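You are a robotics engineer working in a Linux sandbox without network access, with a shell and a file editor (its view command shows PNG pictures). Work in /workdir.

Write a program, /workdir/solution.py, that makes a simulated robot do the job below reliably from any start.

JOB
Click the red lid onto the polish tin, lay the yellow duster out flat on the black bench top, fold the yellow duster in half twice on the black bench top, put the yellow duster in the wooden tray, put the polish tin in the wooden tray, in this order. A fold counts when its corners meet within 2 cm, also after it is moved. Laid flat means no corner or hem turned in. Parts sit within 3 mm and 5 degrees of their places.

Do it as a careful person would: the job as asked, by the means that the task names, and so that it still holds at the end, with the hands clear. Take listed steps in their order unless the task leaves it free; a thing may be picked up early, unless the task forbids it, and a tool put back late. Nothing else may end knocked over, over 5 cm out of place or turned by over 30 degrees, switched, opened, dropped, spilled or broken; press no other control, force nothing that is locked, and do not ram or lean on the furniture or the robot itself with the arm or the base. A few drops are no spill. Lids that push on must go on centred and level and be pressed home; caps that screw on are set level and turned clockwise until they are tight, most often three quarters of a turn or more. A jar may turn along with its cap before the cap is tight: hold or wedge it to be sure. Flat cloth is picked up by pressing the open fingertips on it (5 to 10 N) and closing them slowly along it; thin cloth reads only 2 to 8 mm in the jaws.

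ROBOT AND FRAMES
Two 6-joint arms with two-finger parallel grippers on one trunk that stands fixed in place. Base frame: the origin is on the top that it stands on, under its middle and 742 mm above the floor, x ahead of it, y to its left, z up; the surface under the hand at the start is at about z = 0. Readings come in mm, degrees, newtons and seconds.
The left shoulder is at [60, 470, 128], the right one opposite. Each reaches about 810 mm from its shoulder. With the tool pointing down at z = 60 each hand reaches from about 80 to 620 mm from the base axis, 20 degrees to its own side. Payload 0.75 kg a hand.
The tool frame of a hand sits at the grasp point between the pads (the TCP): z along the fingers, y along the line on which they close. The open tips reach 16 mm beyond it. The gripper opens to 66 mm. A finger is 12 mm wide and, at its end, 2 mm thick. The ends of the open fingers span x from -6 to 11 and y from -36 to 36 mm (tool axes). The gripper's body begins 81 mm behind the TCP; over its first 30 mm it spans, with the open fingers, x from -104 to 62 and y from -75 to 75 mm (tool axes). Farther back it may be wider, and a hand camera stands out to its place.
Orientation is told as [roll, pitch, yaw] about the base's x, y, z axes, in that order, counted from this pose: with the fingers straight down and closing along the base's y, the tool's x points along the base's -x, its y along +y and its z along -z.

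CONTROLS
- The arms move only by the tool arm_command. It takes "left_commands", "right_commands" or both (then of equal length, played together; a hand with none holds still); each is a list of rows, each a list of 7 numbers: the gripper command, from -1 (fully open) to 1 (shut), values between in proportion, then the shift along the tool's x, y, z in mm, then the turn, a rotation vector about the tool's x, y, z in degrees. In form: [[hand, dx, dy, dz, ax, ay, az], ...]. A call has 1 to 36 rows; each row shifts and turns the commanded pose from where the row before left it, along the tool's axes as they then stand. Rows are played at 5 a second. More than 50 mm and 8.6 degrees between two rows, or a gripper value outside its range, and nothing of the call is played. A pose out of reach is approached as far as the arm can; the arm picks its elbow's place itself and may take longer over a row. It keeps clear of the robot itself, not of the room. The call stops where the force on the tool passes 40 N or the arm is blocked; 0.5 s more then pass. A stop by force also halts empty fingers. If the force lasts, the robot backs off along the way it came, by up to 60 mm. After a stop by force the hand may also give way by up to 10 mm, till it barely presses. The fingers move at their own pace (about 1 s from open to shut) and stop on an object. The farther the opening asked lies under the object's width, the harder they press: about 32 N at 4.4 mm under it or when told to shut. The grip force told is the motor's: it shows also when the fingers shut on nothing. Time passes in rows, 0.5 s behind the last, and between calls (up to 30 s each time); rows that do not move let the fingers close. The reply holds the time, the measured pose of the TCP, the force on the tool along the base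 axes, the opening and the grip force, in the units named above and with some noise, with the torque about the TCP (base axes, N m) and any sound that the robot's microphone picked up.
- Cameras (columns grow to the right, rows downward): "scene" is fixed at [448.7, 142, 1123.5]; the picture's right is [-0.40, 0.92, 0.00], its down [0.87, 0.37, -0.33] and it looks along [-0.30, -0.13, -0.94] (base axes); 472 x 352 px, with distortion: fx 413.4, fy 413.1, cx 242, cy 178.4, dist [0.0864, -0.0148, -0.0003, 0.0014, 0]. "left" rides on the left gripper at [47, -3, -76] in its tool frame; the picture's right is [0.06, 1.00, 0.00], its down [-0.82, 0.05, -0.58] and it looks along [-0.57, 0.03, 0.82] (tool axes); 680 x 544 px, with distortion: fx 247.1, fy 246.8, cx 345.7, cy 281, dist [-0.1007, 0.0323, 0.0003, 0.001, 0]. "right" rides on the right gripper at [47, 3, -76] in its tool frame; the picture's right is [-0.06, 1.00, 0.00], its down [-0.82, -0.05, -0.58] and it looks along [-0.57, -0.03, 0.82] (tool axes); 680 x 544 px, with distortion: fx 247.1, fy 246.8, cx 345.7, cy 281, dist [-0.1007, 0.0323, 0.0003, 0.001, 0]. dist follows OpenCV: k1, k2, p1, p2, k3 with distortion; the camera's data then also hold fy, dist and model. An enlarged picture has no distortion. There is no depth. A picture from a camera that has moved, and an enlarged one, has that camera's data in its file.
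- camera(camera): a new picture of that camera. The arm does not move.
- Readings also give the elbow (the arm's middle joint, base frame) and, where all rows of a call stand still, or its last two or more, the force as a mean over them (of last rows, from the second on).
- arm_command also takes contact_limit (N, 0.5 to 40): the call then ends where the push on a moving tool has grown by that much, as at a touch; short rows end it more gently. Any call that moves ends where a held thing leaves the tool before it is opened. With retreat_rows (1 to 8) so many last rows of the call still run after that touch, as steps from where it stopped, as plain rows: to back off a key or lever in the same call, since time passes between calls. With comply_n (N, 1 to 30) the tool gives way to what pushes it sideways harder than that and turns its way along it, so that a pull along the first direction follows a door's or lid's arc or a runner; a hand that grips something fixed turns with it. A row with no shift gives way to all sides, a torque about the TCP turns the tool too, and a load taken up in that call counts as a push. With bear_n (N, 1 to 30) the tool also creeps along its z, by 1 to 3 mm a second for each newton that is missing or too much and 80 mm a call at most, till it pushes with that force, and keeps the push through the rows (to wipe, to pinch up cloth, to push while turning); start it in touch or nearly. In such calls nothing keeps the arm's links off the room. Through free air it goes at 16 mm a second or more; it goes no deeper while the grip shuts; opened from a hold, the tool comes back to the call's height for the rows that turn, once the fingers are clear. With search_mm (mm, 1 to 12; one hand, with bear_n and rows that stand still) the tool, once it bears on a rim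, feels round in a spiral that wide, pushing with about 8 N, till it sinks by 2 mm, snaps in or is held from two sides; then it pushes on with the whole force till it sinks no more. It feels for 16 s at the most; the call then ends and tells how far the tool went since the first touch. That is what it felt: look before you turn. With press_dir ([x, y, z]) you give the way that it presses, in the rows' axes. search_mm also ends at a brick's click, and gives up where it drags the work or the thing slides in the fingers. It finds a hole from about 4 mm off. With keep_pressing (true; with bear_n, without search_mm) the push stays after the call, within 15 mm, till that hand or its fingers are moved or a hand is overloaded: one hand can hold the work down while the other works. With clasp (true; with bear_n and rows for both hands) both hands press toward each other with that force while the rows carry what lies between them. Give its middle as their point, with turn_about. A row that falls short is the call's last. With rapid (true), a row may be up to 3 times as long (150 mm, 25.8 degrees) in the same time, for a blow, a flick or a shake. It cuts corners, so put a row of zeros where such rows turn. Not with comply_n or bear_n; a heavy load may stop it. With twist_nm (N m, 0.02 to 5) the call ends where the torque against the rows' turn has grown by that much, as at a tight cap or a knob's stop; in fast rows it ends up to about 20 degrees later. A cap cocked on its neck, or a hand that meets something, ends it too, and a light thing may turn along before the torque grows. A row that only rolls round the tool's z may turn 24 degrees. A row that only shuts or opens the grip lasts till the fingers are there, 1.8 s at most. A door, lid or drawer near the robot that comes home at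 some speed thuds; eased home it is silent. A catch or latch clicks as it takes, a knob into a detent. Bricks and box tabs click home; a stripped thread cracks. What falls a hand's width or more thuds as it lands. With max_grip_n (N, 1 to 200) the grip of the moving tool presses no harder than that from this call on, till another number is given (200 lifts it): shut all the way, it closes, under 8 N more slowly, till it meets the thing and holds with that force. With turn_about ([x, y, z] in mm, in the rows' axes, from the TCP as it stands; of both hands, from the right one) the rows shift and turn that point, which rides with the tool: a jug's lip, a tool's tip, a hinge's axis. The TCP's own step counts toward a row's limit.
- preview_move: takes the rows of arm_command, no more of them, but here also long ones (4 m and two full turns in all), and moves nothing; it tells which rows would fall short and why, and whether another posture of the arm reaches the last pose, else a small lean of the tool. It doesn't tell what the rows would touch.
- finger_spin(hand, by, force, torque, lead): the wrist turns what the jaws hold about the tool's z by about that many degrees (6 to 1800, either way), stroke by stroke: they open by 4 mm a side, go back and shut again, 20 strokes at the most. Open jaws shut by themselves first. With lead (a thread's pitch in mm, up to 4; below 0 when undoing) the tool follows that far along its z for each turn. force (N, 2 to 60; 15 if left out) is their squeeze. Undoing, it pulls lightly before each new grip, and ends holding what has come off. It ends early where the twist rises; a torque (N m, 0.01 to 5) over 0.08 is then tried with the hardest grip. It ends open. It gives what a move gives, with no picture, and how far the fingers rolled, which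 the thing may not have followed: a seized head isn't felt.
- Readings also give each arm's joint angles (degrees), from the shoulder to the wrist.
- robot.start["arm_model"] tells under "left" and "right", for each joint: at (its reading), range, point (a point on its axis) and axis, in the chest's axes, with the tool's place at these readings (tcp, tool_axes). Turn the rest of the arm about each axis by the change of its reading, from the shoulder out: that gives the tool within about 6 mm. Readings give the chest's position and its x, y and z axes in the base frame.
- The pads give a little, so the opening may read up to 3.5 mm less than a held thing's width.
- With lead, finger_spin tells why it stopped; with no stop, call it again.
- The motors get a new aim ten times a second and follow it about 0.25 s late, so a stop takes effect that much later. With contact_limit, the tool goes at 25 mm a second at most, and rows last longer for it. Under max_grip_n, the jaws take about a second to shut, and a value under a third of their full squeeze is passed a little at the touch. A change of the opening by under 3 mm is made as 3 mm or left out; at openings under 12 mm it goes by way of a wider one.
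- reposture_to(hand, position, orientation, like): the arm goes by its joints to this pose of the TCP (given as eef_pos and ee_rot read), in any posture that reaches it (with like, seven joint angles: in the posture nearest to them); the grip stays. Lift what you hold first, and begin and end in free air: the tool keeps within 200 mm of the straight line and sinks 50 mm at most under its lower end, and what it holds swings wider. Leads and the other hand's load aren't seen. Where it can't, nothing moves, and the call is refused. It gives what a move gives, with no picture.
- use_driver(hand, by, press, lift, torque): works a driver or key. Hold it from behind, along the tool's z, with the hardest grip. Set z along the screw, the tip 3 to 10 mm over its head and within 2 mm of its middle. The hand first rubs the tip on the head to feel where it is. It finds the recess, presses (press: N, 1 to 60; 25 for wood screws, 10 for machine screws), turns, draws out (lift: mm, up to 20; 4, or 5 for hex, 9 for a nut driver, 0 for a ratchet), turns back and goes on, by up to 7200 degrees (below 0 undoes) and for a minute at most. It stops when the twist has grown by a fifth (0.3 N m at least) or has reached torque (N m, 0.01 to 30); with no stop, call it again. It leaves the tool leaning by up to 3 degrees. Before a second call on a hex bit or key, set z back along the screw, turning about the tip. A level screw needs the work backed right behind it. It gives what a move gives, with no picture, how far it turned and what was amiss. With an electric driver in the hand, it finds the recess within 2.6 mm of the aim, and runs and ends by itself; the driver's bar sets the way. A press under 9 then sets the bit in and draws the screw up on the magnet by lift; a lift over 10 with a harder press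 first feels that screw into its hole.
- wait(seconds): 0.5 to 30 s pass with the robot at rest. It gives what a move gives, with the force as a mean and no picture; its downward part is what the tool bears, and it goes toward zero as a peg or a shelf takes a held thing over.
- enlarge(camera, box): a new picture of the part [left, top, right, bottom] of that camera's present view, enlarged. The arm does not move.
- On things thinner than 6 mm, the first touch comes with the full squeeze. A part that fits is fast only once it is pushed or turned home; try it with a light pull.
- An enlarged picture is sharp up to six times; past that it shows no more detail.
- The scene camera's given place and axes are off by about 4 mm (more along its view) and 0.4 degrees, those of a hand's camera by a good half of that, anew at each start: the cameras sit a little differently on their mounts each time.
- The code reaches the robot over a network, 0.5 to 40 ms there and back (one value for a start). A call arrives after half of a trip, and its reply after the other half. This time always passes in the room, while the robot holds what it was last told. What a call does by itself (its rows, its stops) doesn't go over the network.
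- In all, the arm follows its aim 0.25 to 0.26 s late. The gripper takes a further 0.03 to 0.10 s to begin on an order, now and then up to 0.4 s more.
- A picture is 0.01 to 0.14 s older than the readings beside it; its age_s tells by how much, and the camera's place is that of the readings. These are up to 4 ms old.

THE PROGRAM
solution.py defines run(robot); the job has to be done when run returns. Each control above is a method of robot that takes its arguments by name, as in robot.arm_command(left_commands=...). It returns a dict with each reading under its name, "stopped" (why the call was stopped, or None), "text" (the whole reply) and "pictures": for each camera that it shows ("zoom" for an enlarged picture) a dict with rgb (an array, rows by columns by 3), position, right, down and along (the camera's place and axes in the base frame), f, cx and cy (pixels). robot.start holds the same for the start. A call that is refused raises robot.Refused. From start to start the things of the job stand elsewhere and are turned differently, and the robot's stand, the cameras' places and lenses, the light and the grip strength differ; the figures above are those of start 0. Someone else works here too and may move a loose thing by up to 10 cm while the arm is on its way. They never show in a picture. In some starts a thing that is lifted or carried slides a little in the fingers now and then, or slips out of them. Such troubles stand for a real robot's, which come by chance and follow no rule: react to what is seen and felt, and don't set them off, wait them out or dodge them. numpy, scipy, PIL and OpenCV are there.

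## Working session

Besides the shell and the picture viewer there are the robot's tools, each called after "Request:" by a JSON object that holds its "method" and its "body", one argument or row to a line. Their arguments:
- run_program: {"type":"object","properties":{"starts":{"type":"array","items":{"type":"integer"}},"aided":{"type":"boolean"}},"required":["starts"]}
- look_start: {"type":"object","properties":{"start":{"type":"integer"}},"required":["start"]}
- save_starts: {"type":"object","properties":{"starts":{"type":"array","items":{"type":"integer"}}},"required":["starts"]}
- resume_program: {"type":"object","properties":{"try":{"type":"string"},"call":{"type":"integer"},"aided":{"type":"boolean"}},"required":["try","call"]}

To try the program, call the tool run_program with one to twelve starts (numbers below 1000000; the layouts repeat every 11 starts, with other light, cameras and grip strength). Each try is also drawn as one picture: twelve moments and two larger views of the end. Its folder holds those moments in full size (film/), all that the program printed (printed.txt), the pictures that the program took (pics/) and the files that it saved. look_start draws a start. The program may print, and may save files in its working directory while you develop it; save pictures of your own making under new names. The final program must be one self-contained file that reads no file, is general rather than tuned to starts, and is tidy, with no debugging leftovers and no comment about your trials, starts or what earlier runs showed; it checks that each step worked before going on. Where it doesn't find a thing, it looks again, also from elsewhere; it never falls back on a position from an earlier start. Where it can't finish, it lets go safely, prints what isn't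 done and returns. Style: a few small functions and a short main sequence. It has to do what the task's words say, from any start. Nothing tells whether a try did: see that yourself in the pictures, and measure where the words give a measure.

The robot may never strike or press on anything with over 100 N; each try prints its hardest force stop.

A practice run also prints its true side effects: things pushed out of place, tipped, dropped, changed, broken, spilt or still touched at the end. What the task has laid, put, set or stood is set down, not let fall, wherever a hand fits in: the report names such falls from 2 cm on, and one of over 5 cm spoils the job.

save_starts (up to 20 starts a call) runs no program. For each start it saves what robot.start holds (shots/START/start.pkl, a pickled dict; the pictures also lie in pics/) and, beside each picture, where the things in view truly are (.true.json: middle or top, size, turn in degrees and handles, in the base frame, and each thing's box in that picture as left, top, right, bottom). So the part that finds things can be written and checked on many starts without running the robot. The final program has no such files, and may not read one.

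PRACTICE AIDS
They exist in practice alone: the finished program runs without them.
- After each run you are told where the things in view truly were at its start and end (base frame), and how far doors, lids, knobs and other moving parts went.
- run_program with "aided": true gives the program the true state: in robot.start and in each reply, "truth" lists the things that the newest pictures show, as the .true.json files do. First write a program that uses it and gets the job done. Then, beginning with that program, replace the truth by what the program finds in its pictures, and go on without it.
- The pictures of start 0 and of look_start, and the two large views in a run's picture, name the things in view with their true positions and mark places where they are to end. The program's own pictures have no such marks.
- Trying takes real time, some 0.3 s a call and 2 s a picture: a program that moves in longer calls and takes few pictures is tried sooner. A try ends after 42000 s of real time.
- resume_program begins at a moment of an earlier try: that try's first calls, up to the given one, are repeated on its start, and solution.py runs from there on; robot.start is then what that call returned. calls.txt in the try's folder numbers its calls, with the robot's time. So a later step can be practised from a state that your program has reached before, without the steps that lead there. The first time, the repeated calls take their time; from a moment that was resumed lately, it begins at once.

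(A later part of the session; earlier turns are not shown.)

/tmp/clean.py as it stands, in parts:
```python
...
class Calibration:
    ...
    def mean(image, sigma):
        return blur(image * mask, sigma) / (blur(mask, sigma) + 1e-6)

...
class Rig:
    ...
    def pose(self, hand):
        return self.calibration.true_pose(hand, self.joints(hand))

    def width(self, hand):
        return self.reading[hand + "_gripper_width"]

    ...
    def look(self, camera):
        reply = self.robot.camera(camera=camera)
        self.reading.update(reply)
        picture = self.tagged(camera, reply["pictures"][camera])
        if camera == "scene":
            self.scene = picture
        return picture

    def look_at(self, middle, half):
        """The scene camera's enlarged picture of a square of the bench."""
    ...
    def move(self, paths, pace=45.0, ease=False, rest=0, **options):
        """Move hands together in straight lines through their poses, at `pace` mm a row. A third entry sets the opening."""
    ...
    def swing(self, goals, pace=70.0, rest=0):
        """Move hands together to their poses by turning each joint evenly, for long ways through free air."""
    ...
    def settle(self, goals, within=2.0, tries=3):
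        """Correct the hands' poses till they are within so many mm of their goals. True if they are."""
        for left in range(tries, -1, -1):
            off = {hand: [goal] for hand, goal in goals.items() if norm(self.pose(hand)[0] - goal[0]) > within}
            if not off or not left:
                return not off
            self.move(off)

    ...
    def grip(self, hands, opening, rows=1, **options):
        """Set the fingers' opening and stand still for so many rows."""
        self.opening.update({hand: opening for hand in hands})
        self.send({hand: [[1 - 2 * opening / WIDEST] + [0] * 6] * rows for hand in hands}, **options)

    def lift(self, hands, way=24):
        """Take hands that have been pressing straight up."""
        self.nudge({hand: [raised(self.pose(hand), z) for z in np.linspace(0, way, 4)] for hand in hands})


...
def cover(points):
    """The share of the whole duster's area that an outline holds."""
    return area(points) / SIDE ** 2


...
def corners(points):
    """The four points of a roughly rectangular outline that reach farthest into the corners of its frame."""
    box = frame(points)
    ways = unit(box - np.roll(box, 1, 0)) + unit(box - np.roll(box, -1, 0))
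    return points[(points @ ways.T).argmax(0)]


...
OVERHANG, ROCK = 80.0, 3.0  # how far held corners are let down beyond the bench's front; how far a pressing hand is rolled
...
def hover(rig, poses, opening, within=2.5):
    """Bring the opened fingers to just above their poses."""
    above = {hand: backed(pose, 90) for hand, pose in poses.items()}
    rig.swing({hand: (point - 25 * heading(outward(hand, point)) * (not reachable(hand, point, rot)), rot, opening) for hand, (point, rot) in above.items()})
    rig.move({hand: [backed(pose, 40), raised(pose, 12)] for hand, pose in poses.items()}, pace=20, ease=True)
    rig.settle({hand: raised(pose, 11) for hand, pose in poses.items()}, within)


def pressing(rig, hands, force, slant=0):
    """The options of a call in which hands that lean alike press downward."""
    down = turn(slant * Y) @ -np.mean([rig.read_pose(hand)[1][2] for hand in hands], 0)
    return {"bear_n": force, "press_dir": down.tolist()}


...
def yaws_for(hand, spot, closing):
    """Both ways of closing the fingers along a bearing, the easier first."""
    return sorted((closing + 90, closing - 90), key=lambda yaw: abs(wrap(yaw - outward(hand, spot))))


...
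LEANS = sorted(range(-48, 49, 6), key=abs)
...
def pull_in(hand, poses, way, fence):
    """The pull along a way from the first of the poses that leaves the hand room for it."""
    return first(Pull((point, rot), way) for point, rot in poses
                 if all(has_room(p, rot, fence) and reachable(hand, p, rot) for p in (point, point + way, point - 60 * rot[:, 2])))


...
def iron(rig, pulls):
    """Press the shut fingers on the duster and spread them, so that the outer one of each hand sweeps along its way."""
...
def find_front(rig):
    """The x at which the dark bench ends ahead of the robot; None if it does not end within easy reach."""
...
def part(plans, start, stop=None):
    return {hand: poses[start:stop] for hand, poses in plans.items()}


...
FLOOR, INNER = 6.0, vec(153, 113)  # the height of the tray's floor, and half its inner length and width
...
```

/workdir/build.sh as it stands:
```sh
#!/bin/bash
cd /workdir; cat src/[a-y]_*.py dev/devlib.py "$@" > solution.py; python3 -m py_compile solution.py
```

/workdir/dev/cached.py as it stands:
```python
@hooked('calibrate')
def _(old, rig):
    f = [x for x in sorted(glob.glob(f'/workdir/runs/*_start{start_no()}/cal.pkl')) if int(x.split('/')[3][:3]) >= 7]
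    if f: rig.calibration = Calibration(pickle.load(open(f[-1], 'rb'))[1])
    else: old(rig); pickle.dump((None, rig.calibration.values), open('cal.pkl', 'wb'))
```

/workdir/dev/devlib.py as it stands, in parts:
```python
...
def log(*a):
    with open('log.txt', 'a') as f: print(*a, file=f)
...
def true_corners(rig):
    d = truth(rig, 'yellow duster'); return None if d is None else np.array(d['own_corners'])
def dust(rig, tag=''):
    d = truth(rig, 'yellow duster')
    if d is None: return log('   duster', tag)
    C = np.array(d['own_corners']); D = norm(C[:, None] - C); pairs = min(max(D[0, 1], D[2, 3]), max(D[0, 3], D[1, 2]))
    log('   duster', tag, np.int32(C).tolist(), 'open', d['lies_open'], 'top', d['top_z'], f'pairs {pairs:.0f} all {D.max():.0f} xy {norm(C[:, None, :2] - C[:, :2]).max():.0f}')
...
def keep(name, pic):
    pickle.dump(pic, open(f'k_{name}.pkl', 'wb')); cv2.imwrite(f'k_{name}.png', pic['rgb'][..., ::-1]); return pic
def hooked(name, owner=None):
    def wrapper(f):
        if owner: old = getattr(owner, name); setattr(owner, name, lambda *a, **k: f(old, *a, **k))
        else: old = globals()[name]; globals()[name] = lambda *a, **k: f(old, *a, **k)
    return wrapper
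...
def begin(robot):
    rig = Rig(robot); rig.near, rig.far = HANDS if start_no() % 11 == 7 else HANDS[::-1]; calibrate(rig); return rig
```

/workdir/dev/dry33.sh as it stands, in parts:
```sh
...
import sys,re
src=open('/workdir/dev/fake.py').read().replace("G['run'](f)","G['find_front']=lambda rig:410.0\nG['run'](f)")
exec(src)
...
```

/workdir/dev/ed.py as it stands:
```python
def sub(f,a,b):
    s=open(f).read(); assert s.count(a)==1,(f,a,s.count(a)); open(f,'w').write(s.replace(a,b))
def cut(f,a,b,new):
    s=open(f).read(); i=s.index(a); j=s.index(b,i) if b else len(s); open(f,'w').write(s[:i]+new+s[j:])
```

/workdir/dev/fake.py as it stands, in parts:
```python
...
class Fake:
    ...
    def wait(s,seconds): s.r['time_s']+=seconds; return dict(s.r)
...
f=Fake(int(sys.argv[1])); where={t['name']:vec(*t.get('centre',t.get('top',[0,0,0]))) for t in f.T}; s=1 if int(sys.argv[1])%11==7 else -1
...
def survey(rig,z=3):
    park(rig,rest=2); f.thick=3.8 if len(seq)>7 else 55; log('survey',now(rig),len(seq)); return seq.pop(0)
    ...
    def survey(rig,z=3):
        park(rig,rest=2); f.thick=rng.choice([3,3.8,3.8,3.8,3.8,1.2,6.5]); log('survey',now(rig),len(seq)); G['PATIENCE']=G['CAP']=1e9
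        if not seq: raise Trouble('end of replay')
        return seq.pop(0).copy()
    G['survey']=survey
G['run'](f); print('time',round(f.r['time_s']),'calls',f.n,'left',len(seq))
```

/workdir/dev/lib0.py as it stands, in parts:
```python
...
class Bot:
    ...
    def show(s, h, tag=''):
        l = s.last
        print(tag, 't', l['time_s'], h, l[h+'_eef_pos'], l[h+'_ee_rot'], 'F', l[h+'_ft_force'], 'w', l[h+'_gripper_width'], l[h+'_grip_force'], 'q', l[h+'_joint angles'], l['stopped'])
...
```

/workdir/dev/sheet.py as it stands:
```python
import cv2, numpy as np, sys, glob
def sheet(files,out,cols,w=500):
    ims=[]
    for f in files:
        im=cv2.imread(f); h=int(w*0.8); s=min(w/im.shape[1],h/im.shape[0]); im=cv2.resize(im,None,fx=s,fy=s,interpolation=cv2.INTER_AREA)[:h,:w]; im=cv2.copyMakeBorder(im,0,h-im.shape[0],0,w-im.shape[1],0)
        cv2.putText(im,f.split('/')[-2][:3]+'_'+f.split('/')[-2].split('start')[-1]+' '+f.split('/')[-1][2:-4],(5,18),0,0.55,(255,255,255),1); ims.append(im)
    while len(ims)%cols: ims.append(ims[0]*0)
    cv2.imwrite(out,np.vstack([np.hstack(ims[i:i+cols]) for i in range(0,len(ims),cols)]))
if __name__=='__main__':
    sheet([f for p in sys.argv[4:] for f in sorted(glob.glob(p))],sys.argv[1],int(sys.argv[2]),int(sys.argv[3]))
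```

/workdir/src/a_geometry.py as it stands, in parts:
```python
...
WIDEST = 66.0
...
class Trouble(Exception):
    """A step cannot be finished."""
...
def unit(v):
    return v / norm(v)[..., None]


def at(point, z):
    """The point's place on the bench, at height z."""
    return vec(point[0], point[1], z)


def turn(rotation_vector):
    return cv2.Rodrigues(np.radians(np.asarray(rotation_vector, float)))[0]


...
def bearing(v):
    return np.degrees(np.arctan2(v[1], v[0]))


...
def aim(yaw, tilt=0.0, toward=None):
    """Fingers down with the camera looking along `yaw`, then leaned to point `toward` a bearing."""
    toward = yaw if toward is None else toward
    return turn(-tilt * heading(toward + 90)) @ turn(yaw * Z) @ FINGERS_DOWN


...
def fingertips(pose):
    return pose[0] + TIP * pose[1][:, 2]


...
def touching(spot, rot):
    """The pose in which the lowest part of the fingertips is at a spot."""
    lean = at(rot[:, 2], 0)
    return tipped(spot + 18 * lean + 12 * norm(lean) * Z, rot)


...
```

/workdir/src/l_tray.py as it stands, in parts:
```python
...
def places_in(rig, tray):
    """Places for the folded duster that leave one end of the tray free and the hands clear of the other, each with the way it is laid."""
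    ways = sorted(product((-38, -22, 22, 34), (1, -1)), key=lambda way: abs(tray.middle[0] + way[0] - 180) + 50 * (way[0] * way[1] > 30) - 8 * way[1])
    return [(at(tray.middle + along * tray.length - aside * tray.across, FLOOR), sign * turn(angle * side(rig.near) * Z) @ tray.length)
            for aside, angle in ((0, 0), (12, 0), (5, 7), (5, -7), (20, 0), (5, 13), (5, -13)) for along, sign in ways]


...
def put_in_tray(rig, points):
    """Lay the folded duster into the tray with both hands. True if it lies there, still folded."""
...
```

```bash
cd /workdir; python3 - <<'EOF'
import sys; sys.path.insert(0,'dev')
from ed import *
sub('src/l_tray.py','((0, 0), (12, 0), (5, 7), (5, -7), (20, 0), (5, 13), (5, -13))','((0, 0), (12, 0), (5, 7), (0, -7), (20, 0), (5, 13), (-4, -13), (0, -19), (0, 19))')
EOF
cat > dev/e39.py <<'EOF'
DEEPER = 0; BENCH_IRON = False
def close_up(rig, tag):
    C = true_corners(rig); keep(tag, rig.look_at(at(C.mean(0), 10), 60)); rig.look('scene'); dust(rig, tag)
def smooth(rig, points, out, z):
    quad = corners(points); tip = quad[(quad @ out).argmax()]; out = unit(tip - quad.mean(0))
    spot, roll = at(tip - 57 * out, z), turn(ROCK / 2 * np.cross(out, Z))
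    poses = (touching(spot, roll @ aim(yaw, lean)) for lean in LEANS for yaw in yaws_for(rig.far, spot, bearing(out)))
    iron(rig, {rig.far: pull_in(rig.far, poses, WIDEST / 2 * out, None)})
@hooked('carry_by_faces')
def _(old, rig, points, tray, deeper): return old(rig, points, tray, deeper + DEEPER)
@hooked('follow')
def _(old, rig, paths, pace, rest=0):
    old(rig, paths, pace, rest); rig.look('scene'); dust(rig, 'followed'); keep(f'{N[0]:02d}far{rest}', rig.look(rig.far))
def run(robot):
    rig = begin(robot); log('T', time.time()); rig.front = find_front(rig)
    points = survey(rig, 6); close_up(rig, 'a_bench')
    if BENCH_IRON: smooth(rig, points, Y - X, 6); points = survey(rig, 6); close_up(rig, 'b_ironed')
    log('tray', put_in_tray(rig, points)); points = survey(rig, 10); close_up(rig, 'c_tray')
    for k in range(2):
        smooth(rig, points, X + Y, 12); points = survey(rig, 10); close_up(rig, f'd_ironed{k}')
    rig.robot.wait(seconds=10); rig.look('scene'); close_up(rig, 'e_later')
    log('T', time.time())
EOF
./build.sh dev/full.py dev/cached.py dev/e39.py; sed -n 297,303p runs/069_start301/calls.txt; cat > /tmp/dryx.py <<'EOF'
import re
s=open('/workdir/dev/fake.py').read()
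s=s.replace("G['run'](f)","G['close_up']=lambda *a:None; G['keep']=lambda *a:None; G['dust']=lambda *a:None; G['calibrate']=lambda r:None; f.r['pictures']=f.start['pictures']; G['run'](f)")
exec(s)
EOF
SEQ="[rect(vec(196,-75,0),157,157,-2),rect(vec(352,-55,0),157,157,0),rect(tray.middle,157,157,0)]" python3 /tmp/dryx.py 4; tail -5 /tmp/dry_start4/log.txt
```

```text
297 437.3 s arm_command
298 438.1 s arm_command
299 441.4 s arm_command
300 441.4 s camera
301 441.5 s enlarge
302 441.5 s camera
303 444.8 s arm_command
time 79 calls 36 left 6
> iron t=41 left pull at [321.3 167.9] way [25.5 20.9] lean 2;
survey t=55 8
> iron t=55 left pull at [321.3 167.9] way [25.5 20.9] lean 2;
survey t=69 7
T 1798861238.1311886
```

Request:
{"method": "resume_program", "body": {
  "try": "069_start301",
  "call": 300,
  "aided": true
}}

```text
start 301: the program ran to its end; ended at 570 s after 121 calls; force stops 0; side effects: none; picture: runs/070_start301/film.png
truly, at the start (base frame, mm): polish tin middle [314.0, -193.0, 18.0], turned 44.0 degrees; polish tin lid middle [216.0, -525.0, 7.0], turned -7.0 degrees; yellow duster middle [-140.0, -101.0, 24.0], its own corners [[-86.0, -123.0, 1.0], [-107.0, 2.0, 2.0], [-109.0, -140.0, 25.0], [-179.0, -208.0, 1.0]], 19% lying open; black bench top top [90.0, -100.0, 0.0], turned 90.0 degrees; wooden tray top [213.0, 179.0, 6.0], turned 85.0 degrees; wooden tray middle [213.0, 179.0, 14.0], turned 85.0 degrees
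truly, at the end (base frame, mm): polish tin middle [282.0, -542.0, 18.0], turned -2.0 degrees; polish tin lid middle [282.0, -542.0, 33.0], turned 9.0 degrees; yellow duster middle [231.0, 233.0, 11.0], its own corners [[300.0, 300.0, 7.0], [315.0, 297.0, 28.0], [304.0, 299.0, 26.0], [303.0, 299.0, 11.0]], 26% lying open; black bench top top [90.0, -100.0, 0.0], turned 90.0 degrees; wooden tray top [223.0, 193.0, 6.0], turned 85.0 degrees; wooden tray middle [223.0, 193.0, 14.0], turned 85.0 degrees
```

```bash
cd /workdir; cut -c1-220 runs/070_start301/log.txt | sed -e 's/sides.*frame/frame/' ; cat runs/070_start301/printed.txt; python3 dev/sheet.py v/z.png 4 480 'runs/070_start301/k_[a-e]_*.png' 'runs/070_start301/k_0*far*.png' 'runs/070_start301/k_0*down.png'
```

```text
T 1798862411.4811833
   front 409.75
   duster LIE 1 t=475 cover=0.256 frame=[165.4 160.6] [[110, 2, 1], [117, -2, 21], [115, 1, 22], [113, 2, 6]] open 0.27 top 22.0 pairs 6 all 22 xy 8
   duster a_bench [[110, 2, 1], [117, -2, 21], [115, 1, 22], [113, 2, 6]] open 0.27 top 22.0 pairs 6 all 22 xy 8
> put_in_tray t=475 .
   tray [214. 182.   0.] -4 [213.0, 179.0, 14.0]
> slide t=475 right [188.9 -68.4   0. ] [355.8 -50.    0. ] -89.80907221736814
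   slid, off by [-1.   0.6 -0.2]
< slide True
   duster LIE 2 t=501 cover=0.256 frame=[164.1 162.1] [[421, 26, -8], [425, 20, 13], [431, 24, 10], [425, 23, 2]] open 0.27 top 17.0 pairs 11 all 22 xy 10
   tray [214. 182.   0.] -4 [213.0, 179.0, 14.0]
> carry_by_faces t=501 . 0
   plan {'left': (45, -20, [41, 41], array([420.8,  -2.9,   2. ]), array([233.9, 229. ,  29. ]), 176), 'right': (45, -20, [23, 23], array([ 420.8, -112.8,    2. ]), array([224.3, 119.4,  29. ]), 176)}
> take_by_faces t=501 3.3
   duster shut t=514 goal [[412.8, -2.9, 8.0], [412.8, -112.8, 8.0]] tips [[413.1, -4.4, 17.1], [411.0, -113.6, 13.6]] w=[4.3, 5.6] [[419, 22, 16], [422, 13, 26], [421, 19, 25], [418, 18, 19]] open 0.25 top 28.0 pairs 6 
< take_by_faces True
   duster hang w=[4.0, 5.3] [[92, 267, 177], [88, 260, 186], [89, 266, 185], [89, 265, 179]] open 0.06 top 187.0 pairs 6 all 12 xy 8
   duster followed [[92, 267, 177], [88, 260, 186], [89, 266, 185], [89, 265, 179]] open 0.06 top 187.0 pairs 6 all 12 xy 8
   duster down t=523 goal [[245.9, 228.1, 23.0], [236.3, 118.6, 23.0]] tips [[240.4, 227.5, 22.5], [232.5, 117.5, 26.5]] w=[5.0, 5.3] [[246, 251, 21], [244, 245, 34], [245, 251, 32], [245, 250, 25]] open 0.24 top 43.0 pa
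   duster followed [[247, 251, 21], [244, 245, 34], [245, 251, 32], [245, 250, 25]] open 0.24 top 43.0 pairs 6 all 15 xy 7
< carry_by_faces True
   duster LIE 3 t=529 cover=0.258 frame=[162.6 161.9] [[255, 253, 7], [260, 248, 18], [260, 253, 18], [257, 252, 11]] open 0.27 top 20.0 pairs 5 all 13 xy 7
   tray [214. 182.   0.] -4 [213.0, 179.0, 14.0]
< put_in_tray True
tray True
   duster LIE 4 t=529 cover=0.259 frame=[162.4 161.8] [[255, 253, 7], [260, 248, 18], [260, 253, 18], [257, 252, 11]] open 0.27 top 20.0 pairs 5 all 13 xy 7
   duster c_tray [[255, 253, 7], [260, 248, 18], [260, 253, 18], [257, 252, 11]] open 0.27 top 20.0 pairs 5 all 13 xy 7
> iron t=529 left pull at [220.7 216.5] way [23.8 22.8] lean 2;
   duster LIE 5 t=546 cover=0.259 frame=[161.3 165. ] [[279, 279, 7], [287, 276, 23], [285, 279, 18], [282, 278, 10]] open 0.26 top 23.0 pairs 6 all 18 xy 9
   duster d_ironed0 [[279, 279, 7], [287, 276, 23], [285, 279, 18], [282, 278, 10]] open 0.26 top 23.0 pairs 6 all 18 xy 9
> iron t=546 left pull at [247.3 243.1] way [25.  21.5] lean 2;
   duster LIE 6 t=559 cover=0.255 frame=[157.1 171.7] [[300, 300, 7], [315, 297, 28], [304, 299, 26], [303, 299, 11]] open 0.26 top 28.0 pairs 11 all 26 xy 15
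   duster d_ironed1 [[300, 300, 7], [315, 297, 28], [304, 299, 26], [303, 299, 11]] open 0.26 top 28.0 pairs 11 all 26 xy 15
   duster e_later [[300, 300, 7], [315, 297, 28], [304, 299, 26], [303, 299, 11]] open 0.26 top 28.0 pairs 11 all 26 xy 15
T 1798862650.125632
```

View /workdir/v/z.png

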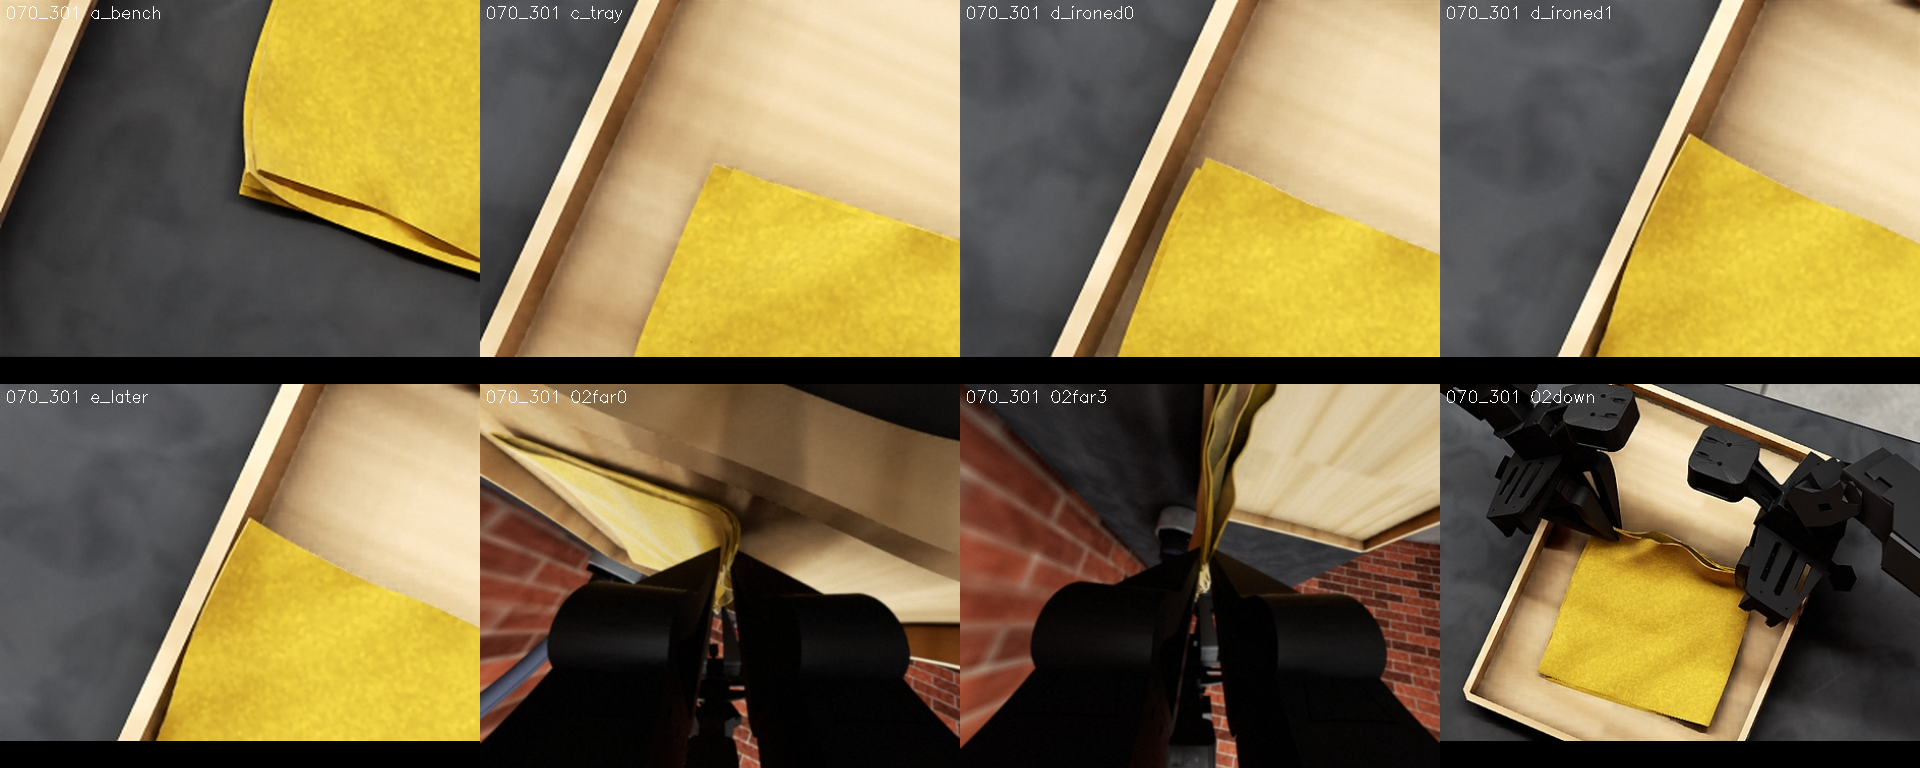

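```bash
cd /workdir; cat > dev/e40.py <<'EOF'
def close_up(rig, tag):
    C = true_corners(rig); keep(tag, rig.look_at(at(C.mean(0), 10), 60)); rig.look('scene'); dust(rig, tag)
def pat(rig, points, way, level, inside=12, force=4, rows=5):
    quad = corners(points); tip = quad[(quad @ way).argmax()]; out = unit(tip - quad.mean(0))
    spot = at(tip - (inside + 32) * out, level + 10)
    poses = (touching(spot, aim(yaw, lean)) for lean in LEANS for yaw in yaws_for(rig.far, spot, bearing(out)))
    (point, rot), way = pull_in(rig.far, poses, 32 * out, None)
    hover(rig, {rig.far: (point, rot)}, 0.0, 1.5)
    rig.move({rig.far: [(point, rot), (point + way, rot)]}, pace=8); show(rig, 'skimmed', [rig.far]); rig.look('scene'); dust(rig, 'skimmed')
    rig.grip([rig.far], 0, rows, **pressing(rig, [rig.far], force)); show(rig, 'pressed', [rig.far]); rig.look('scene'); dust(rig, 'pressed')
    rig.lift([rig.far], 60)
def run(robot):
    rig = begin(robot); log('T', time.time()); rig.front = find_front(rig)
    points = survey(rig, 6); close_up(rig, 'a_bench')
    for k, (inside, force, rows) in enumerate(((12, 4, 5), (12, 10, 20), (22, 10, 5))):
        pat(rig, points, Y - X, 0, inside, force, rows); points = survey(rig, 6); close_up(rig, f'b_{k}')
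    log('T', time.time())
EOF
./build.sh dev/full.py dev/cached.py dev/e40.py; SEQ="[rect(vec(196,-75,0),157,157,-2)]" python3 /tmp/dryx.py 4; tail -5 /tmp/dry_start4/log.txt
```

```text
time 42 calls 22 left 6
survey t=30 8
   skimmed t=36 left tip=[231.6 202.   10. ] z=[0.0, -0.0, -1.0] F=[-0.6, 0.3, -0.3] w=3.8 q=[-57.4   5.8 124.6   0.   49.6  83.8] 
   pressed t=38 left tip=[231.6 202.   10. ] z=[0.0, -0.0, -1.0] F=[-0.6, 0.3, -0.3] w=3.8 q=[-57.4   5.8 124.6   0.   49.6  83.8] 
survey t=42 7
T 1798863228.2840576
```

Request:
{"method": "resume_program", "body": {
  "try": "069_start301",
  "call": 300,
  "aided": true
}}

```text
start 301: the program ran to its end; ended at 493 s after 57 calls; force stops 0; side effects: none; picture: runs/071_start301/film.png
truly, at the start (base frame, mm): polish tin middle [314.0, -193.0, 18.0], turned 44.0 degrees; polish tin lid middle [216.0, -525.0, 7.0], turned -7.0 degrees; yellow duster middle [-140.0, -101.0, 24.0], its own corners [[-86.0, -123.0, 1.0], [-107.0, 2.0, 2.0], [-109.0, -140.0, 25.0], [-179.0, -208.0, 1.0]], 19% lying open; black bench top top [90.0, -100.0, 0.0], turned 90.0 degrees; wooden tray top [213.0, 179.0, 6.0], turned 85.0 degrees; wooden tray middle [213.0, 179.0, 14.0], turned 85.0 degrees
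truly, at the end (base frame, mm): polish tin middle [282.0, -542.0, 18.0], turned -2.0 degrees; polish tin lid middle [282.0, -542.0, 33.0], turned 9.0 degrees; yellow duster middle [184.0, -64.0, 4.0], its own corners [[110.0, 7.0, 1.0], [114.0, 13.0, 13.0], [110.0, 11.0, 13.0], [112.0, 7.0, 5.0]], 27% lying open; black bench top top [90.0, -100.0, 0.0], turned 90.0 degrees; wooden tray top [213.0, 179.0, 6.0], turned 85.0 degrees; wooden tray middle [213.0, 179.0, 14.0], turned 85.0 degrees
```

```bash
cd /workdir; cut -c1-200 runs/071_start301/log.txt | sed -e 's/sides.*frame/frame/' ; cat runs/071_start301/printed.txt
```

```text
T 1798863247.4132798
   front 409.75
   duster LIE 1 t=441 cover=0.256 frame=[165.4 160.8] [[110, 2, 1], [117, -2, 21], [115, 1, 22], [113, 2, 6]] open 0.27 top 22.0 pairs 6 all 22 xy 8
   duster a_bench [[110, 2, 1], [117, -2, 21], [115, 1, 22], [113, 2, 6]] open 0.27 top 22.0 pairs 6 all 22 xy 8
   skimmed t=450 left tip=[118.3  -9.8  11.2] z=[-0.07, -0.08, -0.99] F=[1.9, -8.5, -1.5] w=0.0 q=[ -80.2   28.9   87.4   -7.9   59.4 -124.8] 
   duster skimmed [[110, 2, 1], [115, 2, 15], [112, 4, 15], [112, 2, 5]] open 0.27 top 17.0 pairs 4 all 15 xy 5
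   pressed t=452 left tip=[118.3 -12.    7.7] z=[-0.07, -0.1, -0.99] F=[1.1, -1.9, 2.0] w=0.0 q=[ -80.2   28.9   88.3   -8.    57.4 -124.9] 
   duster pressed [[110, 1, 1], [114, 2, 8], [110, 5, 6], [112, 1, 3]] open 0.27 top 17.0 pairs 5 all 8 xy 5
   duster LIE 2 t=458 cover=0.257 frame=[165.9 160.7] [[110, 2, 1], [116, 4, 16], [112, 4, 16], [113, 1, 6]] open 0.27 top 16.0 pairs 6 all 16 xy 6
   duster b_0 [[110, 2, 1], [116, 4, 16], [112, 4, 16], [113, 1, 6]] open 0.27 top 16.0 pairs 6 all 16 xy 6
   skimmed t=466 left tip=[118.2  -9.4  12. ] z=[-0.07, -0.08, -0.99] F=[1.3, -8.1, -1.4] w=0.0 q=[ -80.3   28.7   87.7   -7.6   59.2 -125.1] 
   duster skimmed [[110, 2, 1], [115, 5, 14], [112, 5, 14], [112, 1, 5]] open 0.27 top 15.0 pairs 5 all 14 xy 6
   pressed t=471 left tip=[118.2 -15.9   4.8] z=[-0.07, -0.12, -0.99] F=[0.4, 0.1, 9.7] w=0.0 q=[ -80.3   28.9   89.1   -8.2   55.2 -124.9] 
   duster pressed [[110, -4, 0], [114, -1, 6], [110, 0, 2], [112, -4, 1]] open 0.26 top 18.0 pairs 6 all 8 xy 5
   duster LIE 3 t=476 cover=0.257 frame=[166.  160.6] [[109, 4, 1], [115, 8, 15], [111, 8, 15], [112, 4, 6]] open 0.27 top 15.0 pairs 6 all 16 xy 7
   duster b_1 [[109, 4, 1], [115, 8, 15], [111, 8, 15], [112, 4, 6]] open 0.27 top 15.0 pairs 6 all 16 xy 7
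   skimmed t=486 left tip=[130.1 -10.4  10.1] z=[0.0, 0.0, -1.0] F=[1.5, -8.8, -2.2] w=0.0 q=[ -81.1   31.8   82.3   -2.1   65.2 -126. ] 
   duster skimmed [[109, 4, 1], [114, 10, 14], [110, 8, 15], [112, 4, 5]] open 0.27 top 15.0 pairs 5 all 15 xy 8
   pressed t=487 left tip=[130.7 -15.3   5. ] z=[0.01, -0.03, -1.0] F=[0.5, -1.4, 7.6] w=0.0 q=[ -81.1   31.8   83.5   -2.1   62.1 -126. ] 
   duster pressed [[110, 0, 1], [114, 6, 9], [110, 5, 9], [112, 0, 3]] open 0.27 top 19.0 pairs 4 all 11 xy 7
   duster LIE 4 t=492 cover=0.258 frame=[165.8 160.6] [[110, 7, 1], [114, 13, 13], [110, 11, 13], [112, 7, 5]] open 0.27 top 15.0 pairs 4 all 14 xy 7
   duster b_2 [[110, 7, 1], [114, 13, 13], [110, 11, 13], [112, 7, 5]] open 0.27 top 15.0 pairs 4 all 14 xy 7
T 1798863326.3530498
```

```bash
cd /workdir; python3 - <<'EOF'
s=open('dev/e40.py').read(); s=s[:s.index('def run')]
open('dev/e41.py','w').write(s+'''
DEEPER = 8; BENCH = False
@hooked('carry_by_faces')
def _(old, rig, points, tray, deeper): return old(rig, points, tray, deeper + DEEPER)
def run(robot):
    rig = begin(robot); log('T', time.time()); rig.front = find_front(rig)
    points = survey(rig, 6)
    if BENCH: pat(rig, points, Y - X, 0, 16); points = survey(rig, 6)
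    log('tray', put_in_tray(rig, points)); points = survey(rig, 10); close_up(rig, 'c_tray')
    pat(rig, points, X + Y, FLOOR, 14); points = survey(rig, 10); close_up(rig, 'd_patted')
    log('T', time.time())
''')
EOF
./build.sh dev/full.py dev/cached.py dev/e41.py; SEQ="[rect(vec(196,-75,0),157,157,-2),rect(vec(352,-55,0),157,157,0),rect(tray.middle,157,157,0)]" python3 /tmp/dryx.py 4
cat > dev/b.sh <<'EOF'
#!/bin/bash
cd /workdir; d=$(ls -d runs/$1_* | tail -1); grep "duster\|STOP\|take_by\|Trace\|Error" $d/log.txt | sed -e 's/cover.*frame/frame/' -e 's/goal.*w=/w=/' -e 's/open .* top/top/' -e 's/   duster //' | cut -c1-170; cat $d/printed.txt
EOF
chmod +x dev/b.sh
```

```text
time 53 calls 25 left 7
```

Request:
{"method": "resume_program", "body": {
  "try": "069_start301",
  "call": 300,
  "aided": true
}}

```text
start 301: the program ran to its end; ended at 503 s after 62 calls; force stops 0; side effects: none; picture: runs/072_start301/film.png
truly, at the start (base frame, mm): polish tin middle [314.0, -193.0, 18.0], turned 44.0 degrees; polish tin lid middle [216.0, -525.0, 7.0], turned -7.0 degrees; yellow duster middle [-140.0, -101.0, 24.0], its own corners [[-86.0, -123.0, 1.0], [-107.0, 2.0, 2.0], [-109.0, -140.0, 25.0], [-179.0, -208.0, 1.0]], 19% lying open; black bench top top [90.0, -100.0, 0.0], turned 90.0 degrees; wooden tray top [213.0, 179.0, 6.0], turned 85.0 degrees; wooden tray middle [213.0, 179.0, 14.0], turned 85.0 degrees
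truly, at the end (base frame, mm): polish tin middle [282.0, -542.0, 18.0], turned -2.0 degrees; polish tin lid middle [282.0, -542.0, 33.0], turned 9.0 degrees; yellow duster middle [180.0, 171.0, 12.0], its own corners [[255.0, 253.0, 9.0], [130.0, 117.0, 18.0], [256.0, 254.0, 17.0], [255.0, 252.0, 12.0]], 26% lying open; black bench top top [90.0, -100.0, 0.0], turned 90.0 degrees; wooden tray top [213.0, 179.0, 6.0], turned 85.0 degrees; wooden tray middle [213.0, 179.0, 14.0], turned 85.0 degrees
```

```bash
cd /workdir; dev/b.sh 072
```

```text
LIE 1 t=441 frame=[165.4 160.8] [[110, 2, 1], [117, -2, 21], [115, 1, 22], [113, 2, 6]] top 22.0 pairs 6 all 22 xy 8
LIE 2 t=458 frame=[163.3 161.7] [[419, 28, -12], [428, 24, 12], [433, 28, 7], [427, 26, -1]] top 17.0 pairs 14 all 26 xy 14
> take_by_faces t=458 3.3
shut t=472 w=[4.0, 5.3] [[419, 25, 17], [396, 10, 41], [419, 23, 28], [419, 22, 22]] top 41.0 pairs 29 all 36 xy 27
< take_by_faces True
hang w=[4.0, 5.0] [[92, 267, 180], [59, 138, 61], [83, 268, 187], [85, 265, 183]] top 190.0 pairs 179 all 183 xy 133
down t=482 w=[4.0, 5.0] [[247, 252, 23], [132, 117, 19], [240, 254, 31], [242, 251, 26]] top 47.0 pairs 175 all 177 xy 177
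LIE 3 t=488 frame=[158.6 163.3] [[255, 253, 7], [130, 117, 18], [255, 254, 20], [255, 252, 13]] top 41.0 pairs 185 all 185 xy 185
LIE 4 t=488 frame=[158.7 163. ] [[255, 253, 7], [130, 117, 18], [255, 254, 20], [255, 252, 13]] top 41.0 pairs 185 all 185 xy 185
c_tray [[255, 253, 7], [130, 117, 18], [255, 254, 20], [255, 252, 13]] top 41.0 pairs 185 all 185 xy 185
skimmed [[255, 253, 7], [130, 117, 18], [256, 254, 18], [255, 252, 13]] top 41.0 pairs 185 all 186 xy 186
pressed [[255, 253, 7], [130, 117, 18], [257, 254, 11], [256, 252, 9]] top 41.0 pairs 185 all 187 xy 187
LIE 5 t=502 frame=[158.9 163. ] [[255, 253, 9], [130, 117, 18], [256, 254, 17], [255, 252, 12]] top 41.0 pairs 185 all 186 xy 186
d_patted [[255, 253, 9], [130, 117, 18], [256, 254, 17], [255, 252, 12]] top 41.0 pairs 185 all 186 xy 186
```

```bash
cd /workdir; python3 dev/sheet.py v/z.png 3 600 'runs/072_start301/k_02*.png' 'runs/072_start301/k_03lie.png' 'runs/070_start301/k_02shut.png'; grep "plan" runs/072_start301/log.txt; grep "duster shut" runs/072_start301/log.txt
```

```text
   plan {'left': (45, -20, [41, 41], array([420.8,  -7.7,   2. ]), array([231.3, 221.6,  29. ]), 176), 'right': (45, -20, [23, 23], array([ 420.8, -110.1,    2. ]), array([221.9, 119.6,  29. ]), 176)}
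   duster shut t=472 goal [[412.8, -7.7, 8.0], [412.8, -110.1, 8.0]] tips [[412.2, -8.4, 19.7], [412.2, -109.1, 15.3]] w=[4.0, 5.3] [[419, 25, 17], [396, 10, 41], [419, 23, 28], [419, 22, 22]] open 0.25 top 41.0 pairs 29 all 36 xy 27
```

View /workdir/v/z.png

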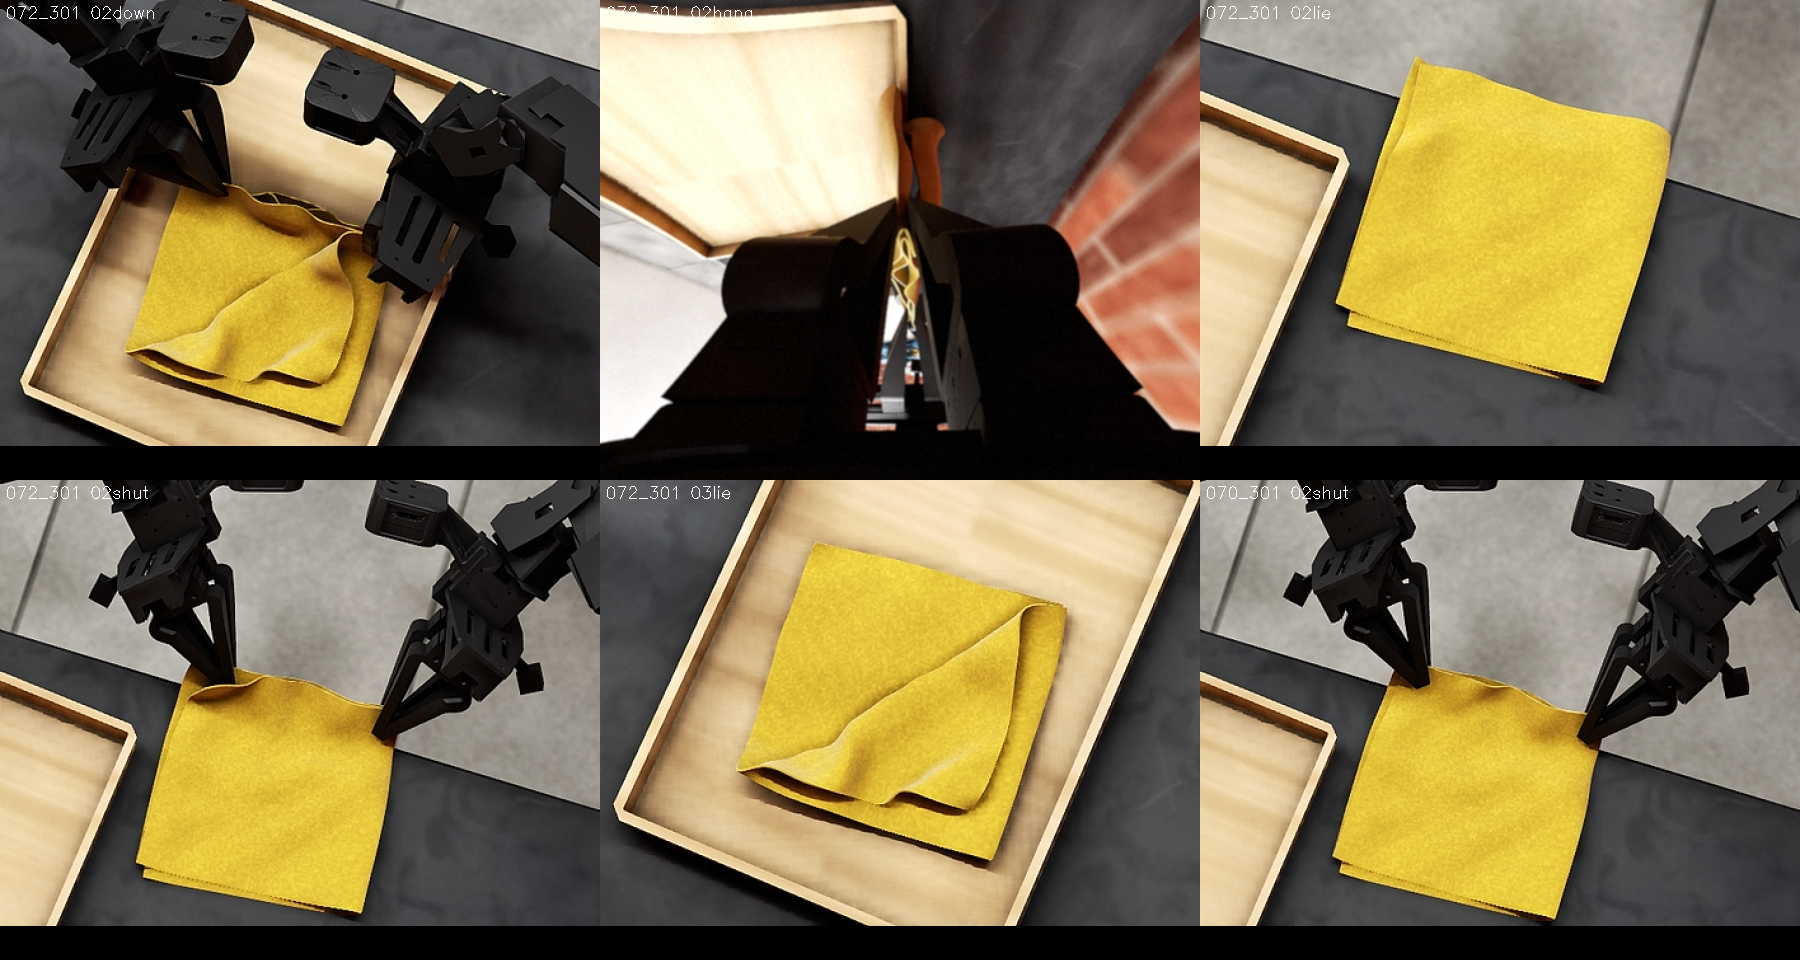

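```bash
cd /workdir; for d in runs/06[4678]_* runs/07*; do grep -H "duster shut" $d/log.txt | sed -e 's/runs.//' -e 's/.log.txt:.*goal//' -e 's/ open.*//' | cut -c1-190; done
```

```text
067_start261 [[412.8, -20.6, 8.0], [412.8, -135.3, 8.0]] tips [[412.9, -20.9, 16.5], [413.5, -134.3, 14.6]] w=[2.5, 2.5] [[426, -9, 26], [428, -7, 26], [121, 4, 1], [138, -4, 3]]
067_start261 [[412.8, 61.8, 8.0], [412.8, -52.2, 8.0]] tips [[410.9, 60.2, 16.3], [412.5, -51.1, 15.4]] w=[4.0, 2.2] [[432, 67, 32], [431, 60, 35], [429, 67, 27], [430, 64, 29]]
068_start262 [[412.2, -22.4, 8.0], [412.2, -136.3, 8.0]] tips [[412.5, -23.1, 17.9], [409.0, -134.4, 13.9]] w=[2.7, 2.7] [[422, -8, 28], [116, -20, 2], [122, -3, 2], [424, -10, 27]]
068_start262 [[412.2, 64.1, 8.0], [412.2, -52.1, 8.0]] tips [[409.8, 64.2, 15.7], [409.0, -49.2, 18.2]] w=[3.8, 4.9] [[423, 79, 28], [412, 82, 17], [421, 76, 24], [422, 76, 31]]
068_start263 [[416.2, -24.6, 8.0], [416.2, -138.9, 8.0]] tips [[416.1, -26.4, 15.9], [414.4, -139.6, 14.1]] w=[2.3, 2.3] [[121, -9, 7], [121, -8, 1], [424, -8, 24], [420, -14, 23]]
068_start263 [[416.2, 86.1, 8.0], [416.2, -28.6, 8.0]] tips [[415.9, 85.0, 16.4], [414.7, -28.5, 13.9]] w=[4.0, 4.3] [[422, 94, 23], [422, 95, 22], [426, 97, 32], [424, 98, 27]]
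068_start264 [[411.8, -24.1, 8.0], [411.8, -139.0, 8.0]] tips [[412.7, -25.8, 20.4], [412.6, -138.6, 13.7]] w=[2.4, 2.4] [[418, -22, 22], [120, -1, 11], [117, 1, 1], [420, -16, 23]]
068_start264 [[411.8, 61.6, 8.0], [411.8, -51.8, 8.0]] tips [[409.9, 61.2, 16.3], [412.5, -52.0, 14.6]] w=[4.0, 5.2] [[417, 81, 21], [425, 78, 28], [424, 80, 24], [420, 78, 25]]
068_start265 [[409.8, -22.3, 8.0], [409.8, -138.4, 8.0]] tips [[408.2, -25.4, 18.2], [407.8, -138.2, 12.7]] w=[2.4, 2.4] [[428, -4, 34], [122, 5, 4], [122, 5, 6], [420, -6, 28]]
068_start265 [[409.8, 72.0, 8.0], [409.8, -45.1, 8.0]] tips [[408.4, 71.9, 15.1], [408.8, -43.0, 16.0]] w=[3.8, 4.9] [[424, 92, 30], [421, 87, 23], [422, 86, 25], [420, 94, 24]]
068_start267 [[410.2, -27.6, 8.0], [410.2, -141.8, 8.0]] tips [[408.1, -29.2, 16.1], [410.5, -141.6, 14.2]] w=[2.5, 2.2] [[120, 3, 7], [424, -6, 30], [426, -6, 28], [123, 1, 1]]
068_start267 [[410.2, 89.3, 8.0], [410.2, -26.2, 8.0]] tips [[409.4, 88.5, 17.7], [409.8, -25.2, 17.6]] w=[4.0, 4.7] [[419, 107, 23], [421, 110, 27], [419, 106, 26], [417, 104, 20]]
068_start268 [[412.8, -22.6, 8.0], [412.8, -138.5, 8.0]] tips [[412.4, -23.4, 17.4], [411.3, -138.0, 13.1]] w=[2.5, 2.2] [[425, -12, 26], [122, -6, 5], [123, -6, 6], [422, -12, 26]]
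068_start268 [[412.8, 11.2, 8.0], [412.8, -103.1, 8.0]] tips [[411.1, 9.1, 17.7], [412.7, -102.7, 14.4]] w=[4.2, 4.5] [[423, 23, 30], [423, 15, 25], [423, 14, 26], [422, 24, 25]]
068_start269 [[411.8, -26.1, 8.0], [411.8, -139.6, 8.0]] tips [[412.4, -26.7, 17.8], [412.4, -139.2, 14.0]] w=[2.6, 2.4] [[117, -1, 1], [120, -3, 7], [422, -15, 24], [424, -14, 24]]
068_start269 [[411.8, 85.7, 8.0], [411.8, -26.6, 8.0]] tips [[412.8, 84.6, 15.5], [412.7, -25.0, 18.9]] w=[4.1, 3.1] [[427, 98, 23], [426, 96, 24], [427, 102, 28], [427, 100, 30]]
068_start270 [[412.2, -22.2, 8.0], [412.2, -137.5, 8.0]] tips [[411.8, -22.3, 13.8], [410.1, -137.9, 11.1]] w=[2.3, 2.3] [[119, 0, 1], [426, -12, 25], [427, -9, 28], [120, 0, 3]]
068_start270 [[412.2, 93.6, 8.0], [412.2, -26.1, 8.0]] tips [[412.7, 93.6, 15.6], [411.8, -26.3, 16.6]] w=[2.3, 4.1] [[433, 87, -6], [421, 96, 24], [425, 100, 26], [434, 87, -4]]
068_start270 [[412.2, -24.5, 8.0], [412.2, -139.6, 8.0]] tips [[412.8, -25.5, 15.8], [412.1, -140.1, 12.4]] w=[2.3, 2.5] [[427, -14, 27], [416, -16, 17], [116, -5, 5], [121, -3, 5]]
068_start270 [[412.2, 91.0, 8.0], [412.2, -21.5, 8.0]] tips [[411.7, 91.0, 17.1], [411.4, -20.8, 15.5]] w=[3.7, 4.4] [[419, 108, 26], [417, 103, 22], [420, 102, 24], [422, 97, 24]]
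068_start272 [[410.1, -22.3, 8.0], [410.1, -136.7, 8.0]] tips [[409.4, -22.6, 15.2], [409.4, -136.6, 13.3]] w=[2.6, 2.6] [[427, -13, 30], [428, -10, 27], [119, 1, 1], [128, 0, 3]]
068_start272 [[410.1, 62.2, 8.0], [410.1, -51.3, 8.0]] tips [[409.4, 61.8, 17.2], [411.2, -49.7, 20.3]] w=[2.9, 7.3] [[428, 71, 30], [426, 67, 31], [430, 60, 21], [432, 58, 21]]
068_start273 [[412.2, -24.8, 8.0], [412.2, -140.6, 8.0]] tips [[412.5, -27.1, 19.1], [411.4, -140.5, 14.6]] w=[2.2, 2.2] [[420, -14, 26], [419, -14, 23], [116, 0, 1], [124, 0, 5]]
068_start273 [[412.2, 78.7, 8.0], [412.2, -27.4, 8.0]] tips [[411.8, 78.1, 16.3], [411.1, -26.2, 16.6]] w=[3.8, 4.8] [[419, 94, 24], [418, 88, 24], [420, 95, 22], [420, 92, 24]]
070_start301 [[412.8, -2.9, 8.0], [412.8, -112.8, 8.0]] tips [[413.1, -4.4, 17.1], [411.0, -113.6, 13.6]] w=[4.3, 5.6] [[419, 22, 16], [422, 13, 26], [421, 19, 25], [418, 18, 19]]
072_start301 [[412.8, -7.7, 8.0], [412.8, -110.1, 8.0]] tips [[412.2, -8.4, 19.7], [412.2, -109.1, 15.3]] w=[4.0, 5.3] [[419, 25, 17], [396, 10, 41], [419, 23, 28], [419, 22, 22]]
```

```bash
cd /workdir; cat > dev/e42.py <<'EOF'
@hooked('take_by_faces')
def _(old, rig, plans, thinnest):
    def note(k):
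        keep(f's{k}', rig.look_at(at(rig.pose(rig.far)[0], 10), 70)); rig.look('scene'); p, R = rig.pose(rig.far); y = R[:, 1] * np.sign(R[0, 1]); t = fingertips((p, R)); w = rig.width(rig.far)
        dust(rig, f'st{k} front {t + y * w / 2} rear {t - y * w / 2} w={w}')
    rig.swing({hand: poses[0] for hand, poses in plans.items()}); note(0)
    rig.move(part(plans, 1, 2), pace=20, ease=True); note('1a')
    rig.settle({hand: poses[1] for hand, poses in plans.items()}); note('1b')
    rig.move(part(plans, 2, 3), pace=10); note(2)
    for k in range(3, 6): rig.move(part(plans, k, k + 1), pace=6, contact_limit=24); note(k)
    for k in range(6, 9): rig.move(part(plans, k, k + 1), pace=6); note(k)
    raise Trouble('enough')
@hooked('carry_by_faces')
def _(old, rig, points, tray, deeper): return old(rig, points, tray, deeper + 8)
def run(robot):
    rig = begin(robot); log('T', time.time()); rig.front = find_front(rig)
    try: put_in_tray(rig, survey(rig, 6))
    except Trouble: pass
EOF
./build.sh dev/full.py dev/cached.py dev/e42.py; SEQ="[rect(vec(196,-75,0),157,157,-2),rect(vec(352,-55,0),157,157,0),rect(tray.middle,157,157,0)]" python3 /tmp/dryx.py 4
```

```text
time 28 calls 18 left 10
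```

Request:
{"method": "resume_program", "body": {
  "try": "069_start301",
  "call": 300,
  "aided": true
}}

```text
start 301: the program ran to its end; ended at 475 s after 50 calls; force stops 0; side effects: po cloth is still touched; picture: runs/073_start301/film.png
truly, at the start (base frame, mm): polish tin middle [314.0, -193.0, 18.0], turned 44.0 degrees; polish tin lid middle [216.0, -525.0, 7.0], turned -7.0 degrees; yellow duster middle [-140.0, -101.0, 24.0], its own corners [[-86.0, -123.0, 1.0], [-107.0, 2.0, 2.0], [-109.0, -140.0, 25.0], [-179.0, -208.0, 1.0]], 19% lying open; black bench top top [90.0, -100.0, 0.0], turned 90.0 degrees; wooden tray top [213.0, 179.0, 6.0], turned 85.0 degrees; wooden tray middle [213.0, 179.0, 14.0], turned 85.0 degrees
truly, at the end (base frame, mm): polish tin middle [282.0, -542.0, 18.0], turned -2.0 degrees; polish tin lid middle [282.0, -542.0, 33.0], turned 9.0 degrees; yellow duster middle [357.0, -50.0, 5.0], its own corners [[418.0, 21.0, 11.0], [383.0, -19.0, 5.0], [397.0, 10.0, 15.0], [418.0, 22.0, 14.0]], 25% lying open; black bench top top [90.0, -100.0, 0.0], turned 90.0 degrees; wooden tray top [213.0, 179.0, 6.0], turned 85.0 degrees; wooden tray middle [213.0, 179.0, 14.0], turned 85.0 degrees
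```

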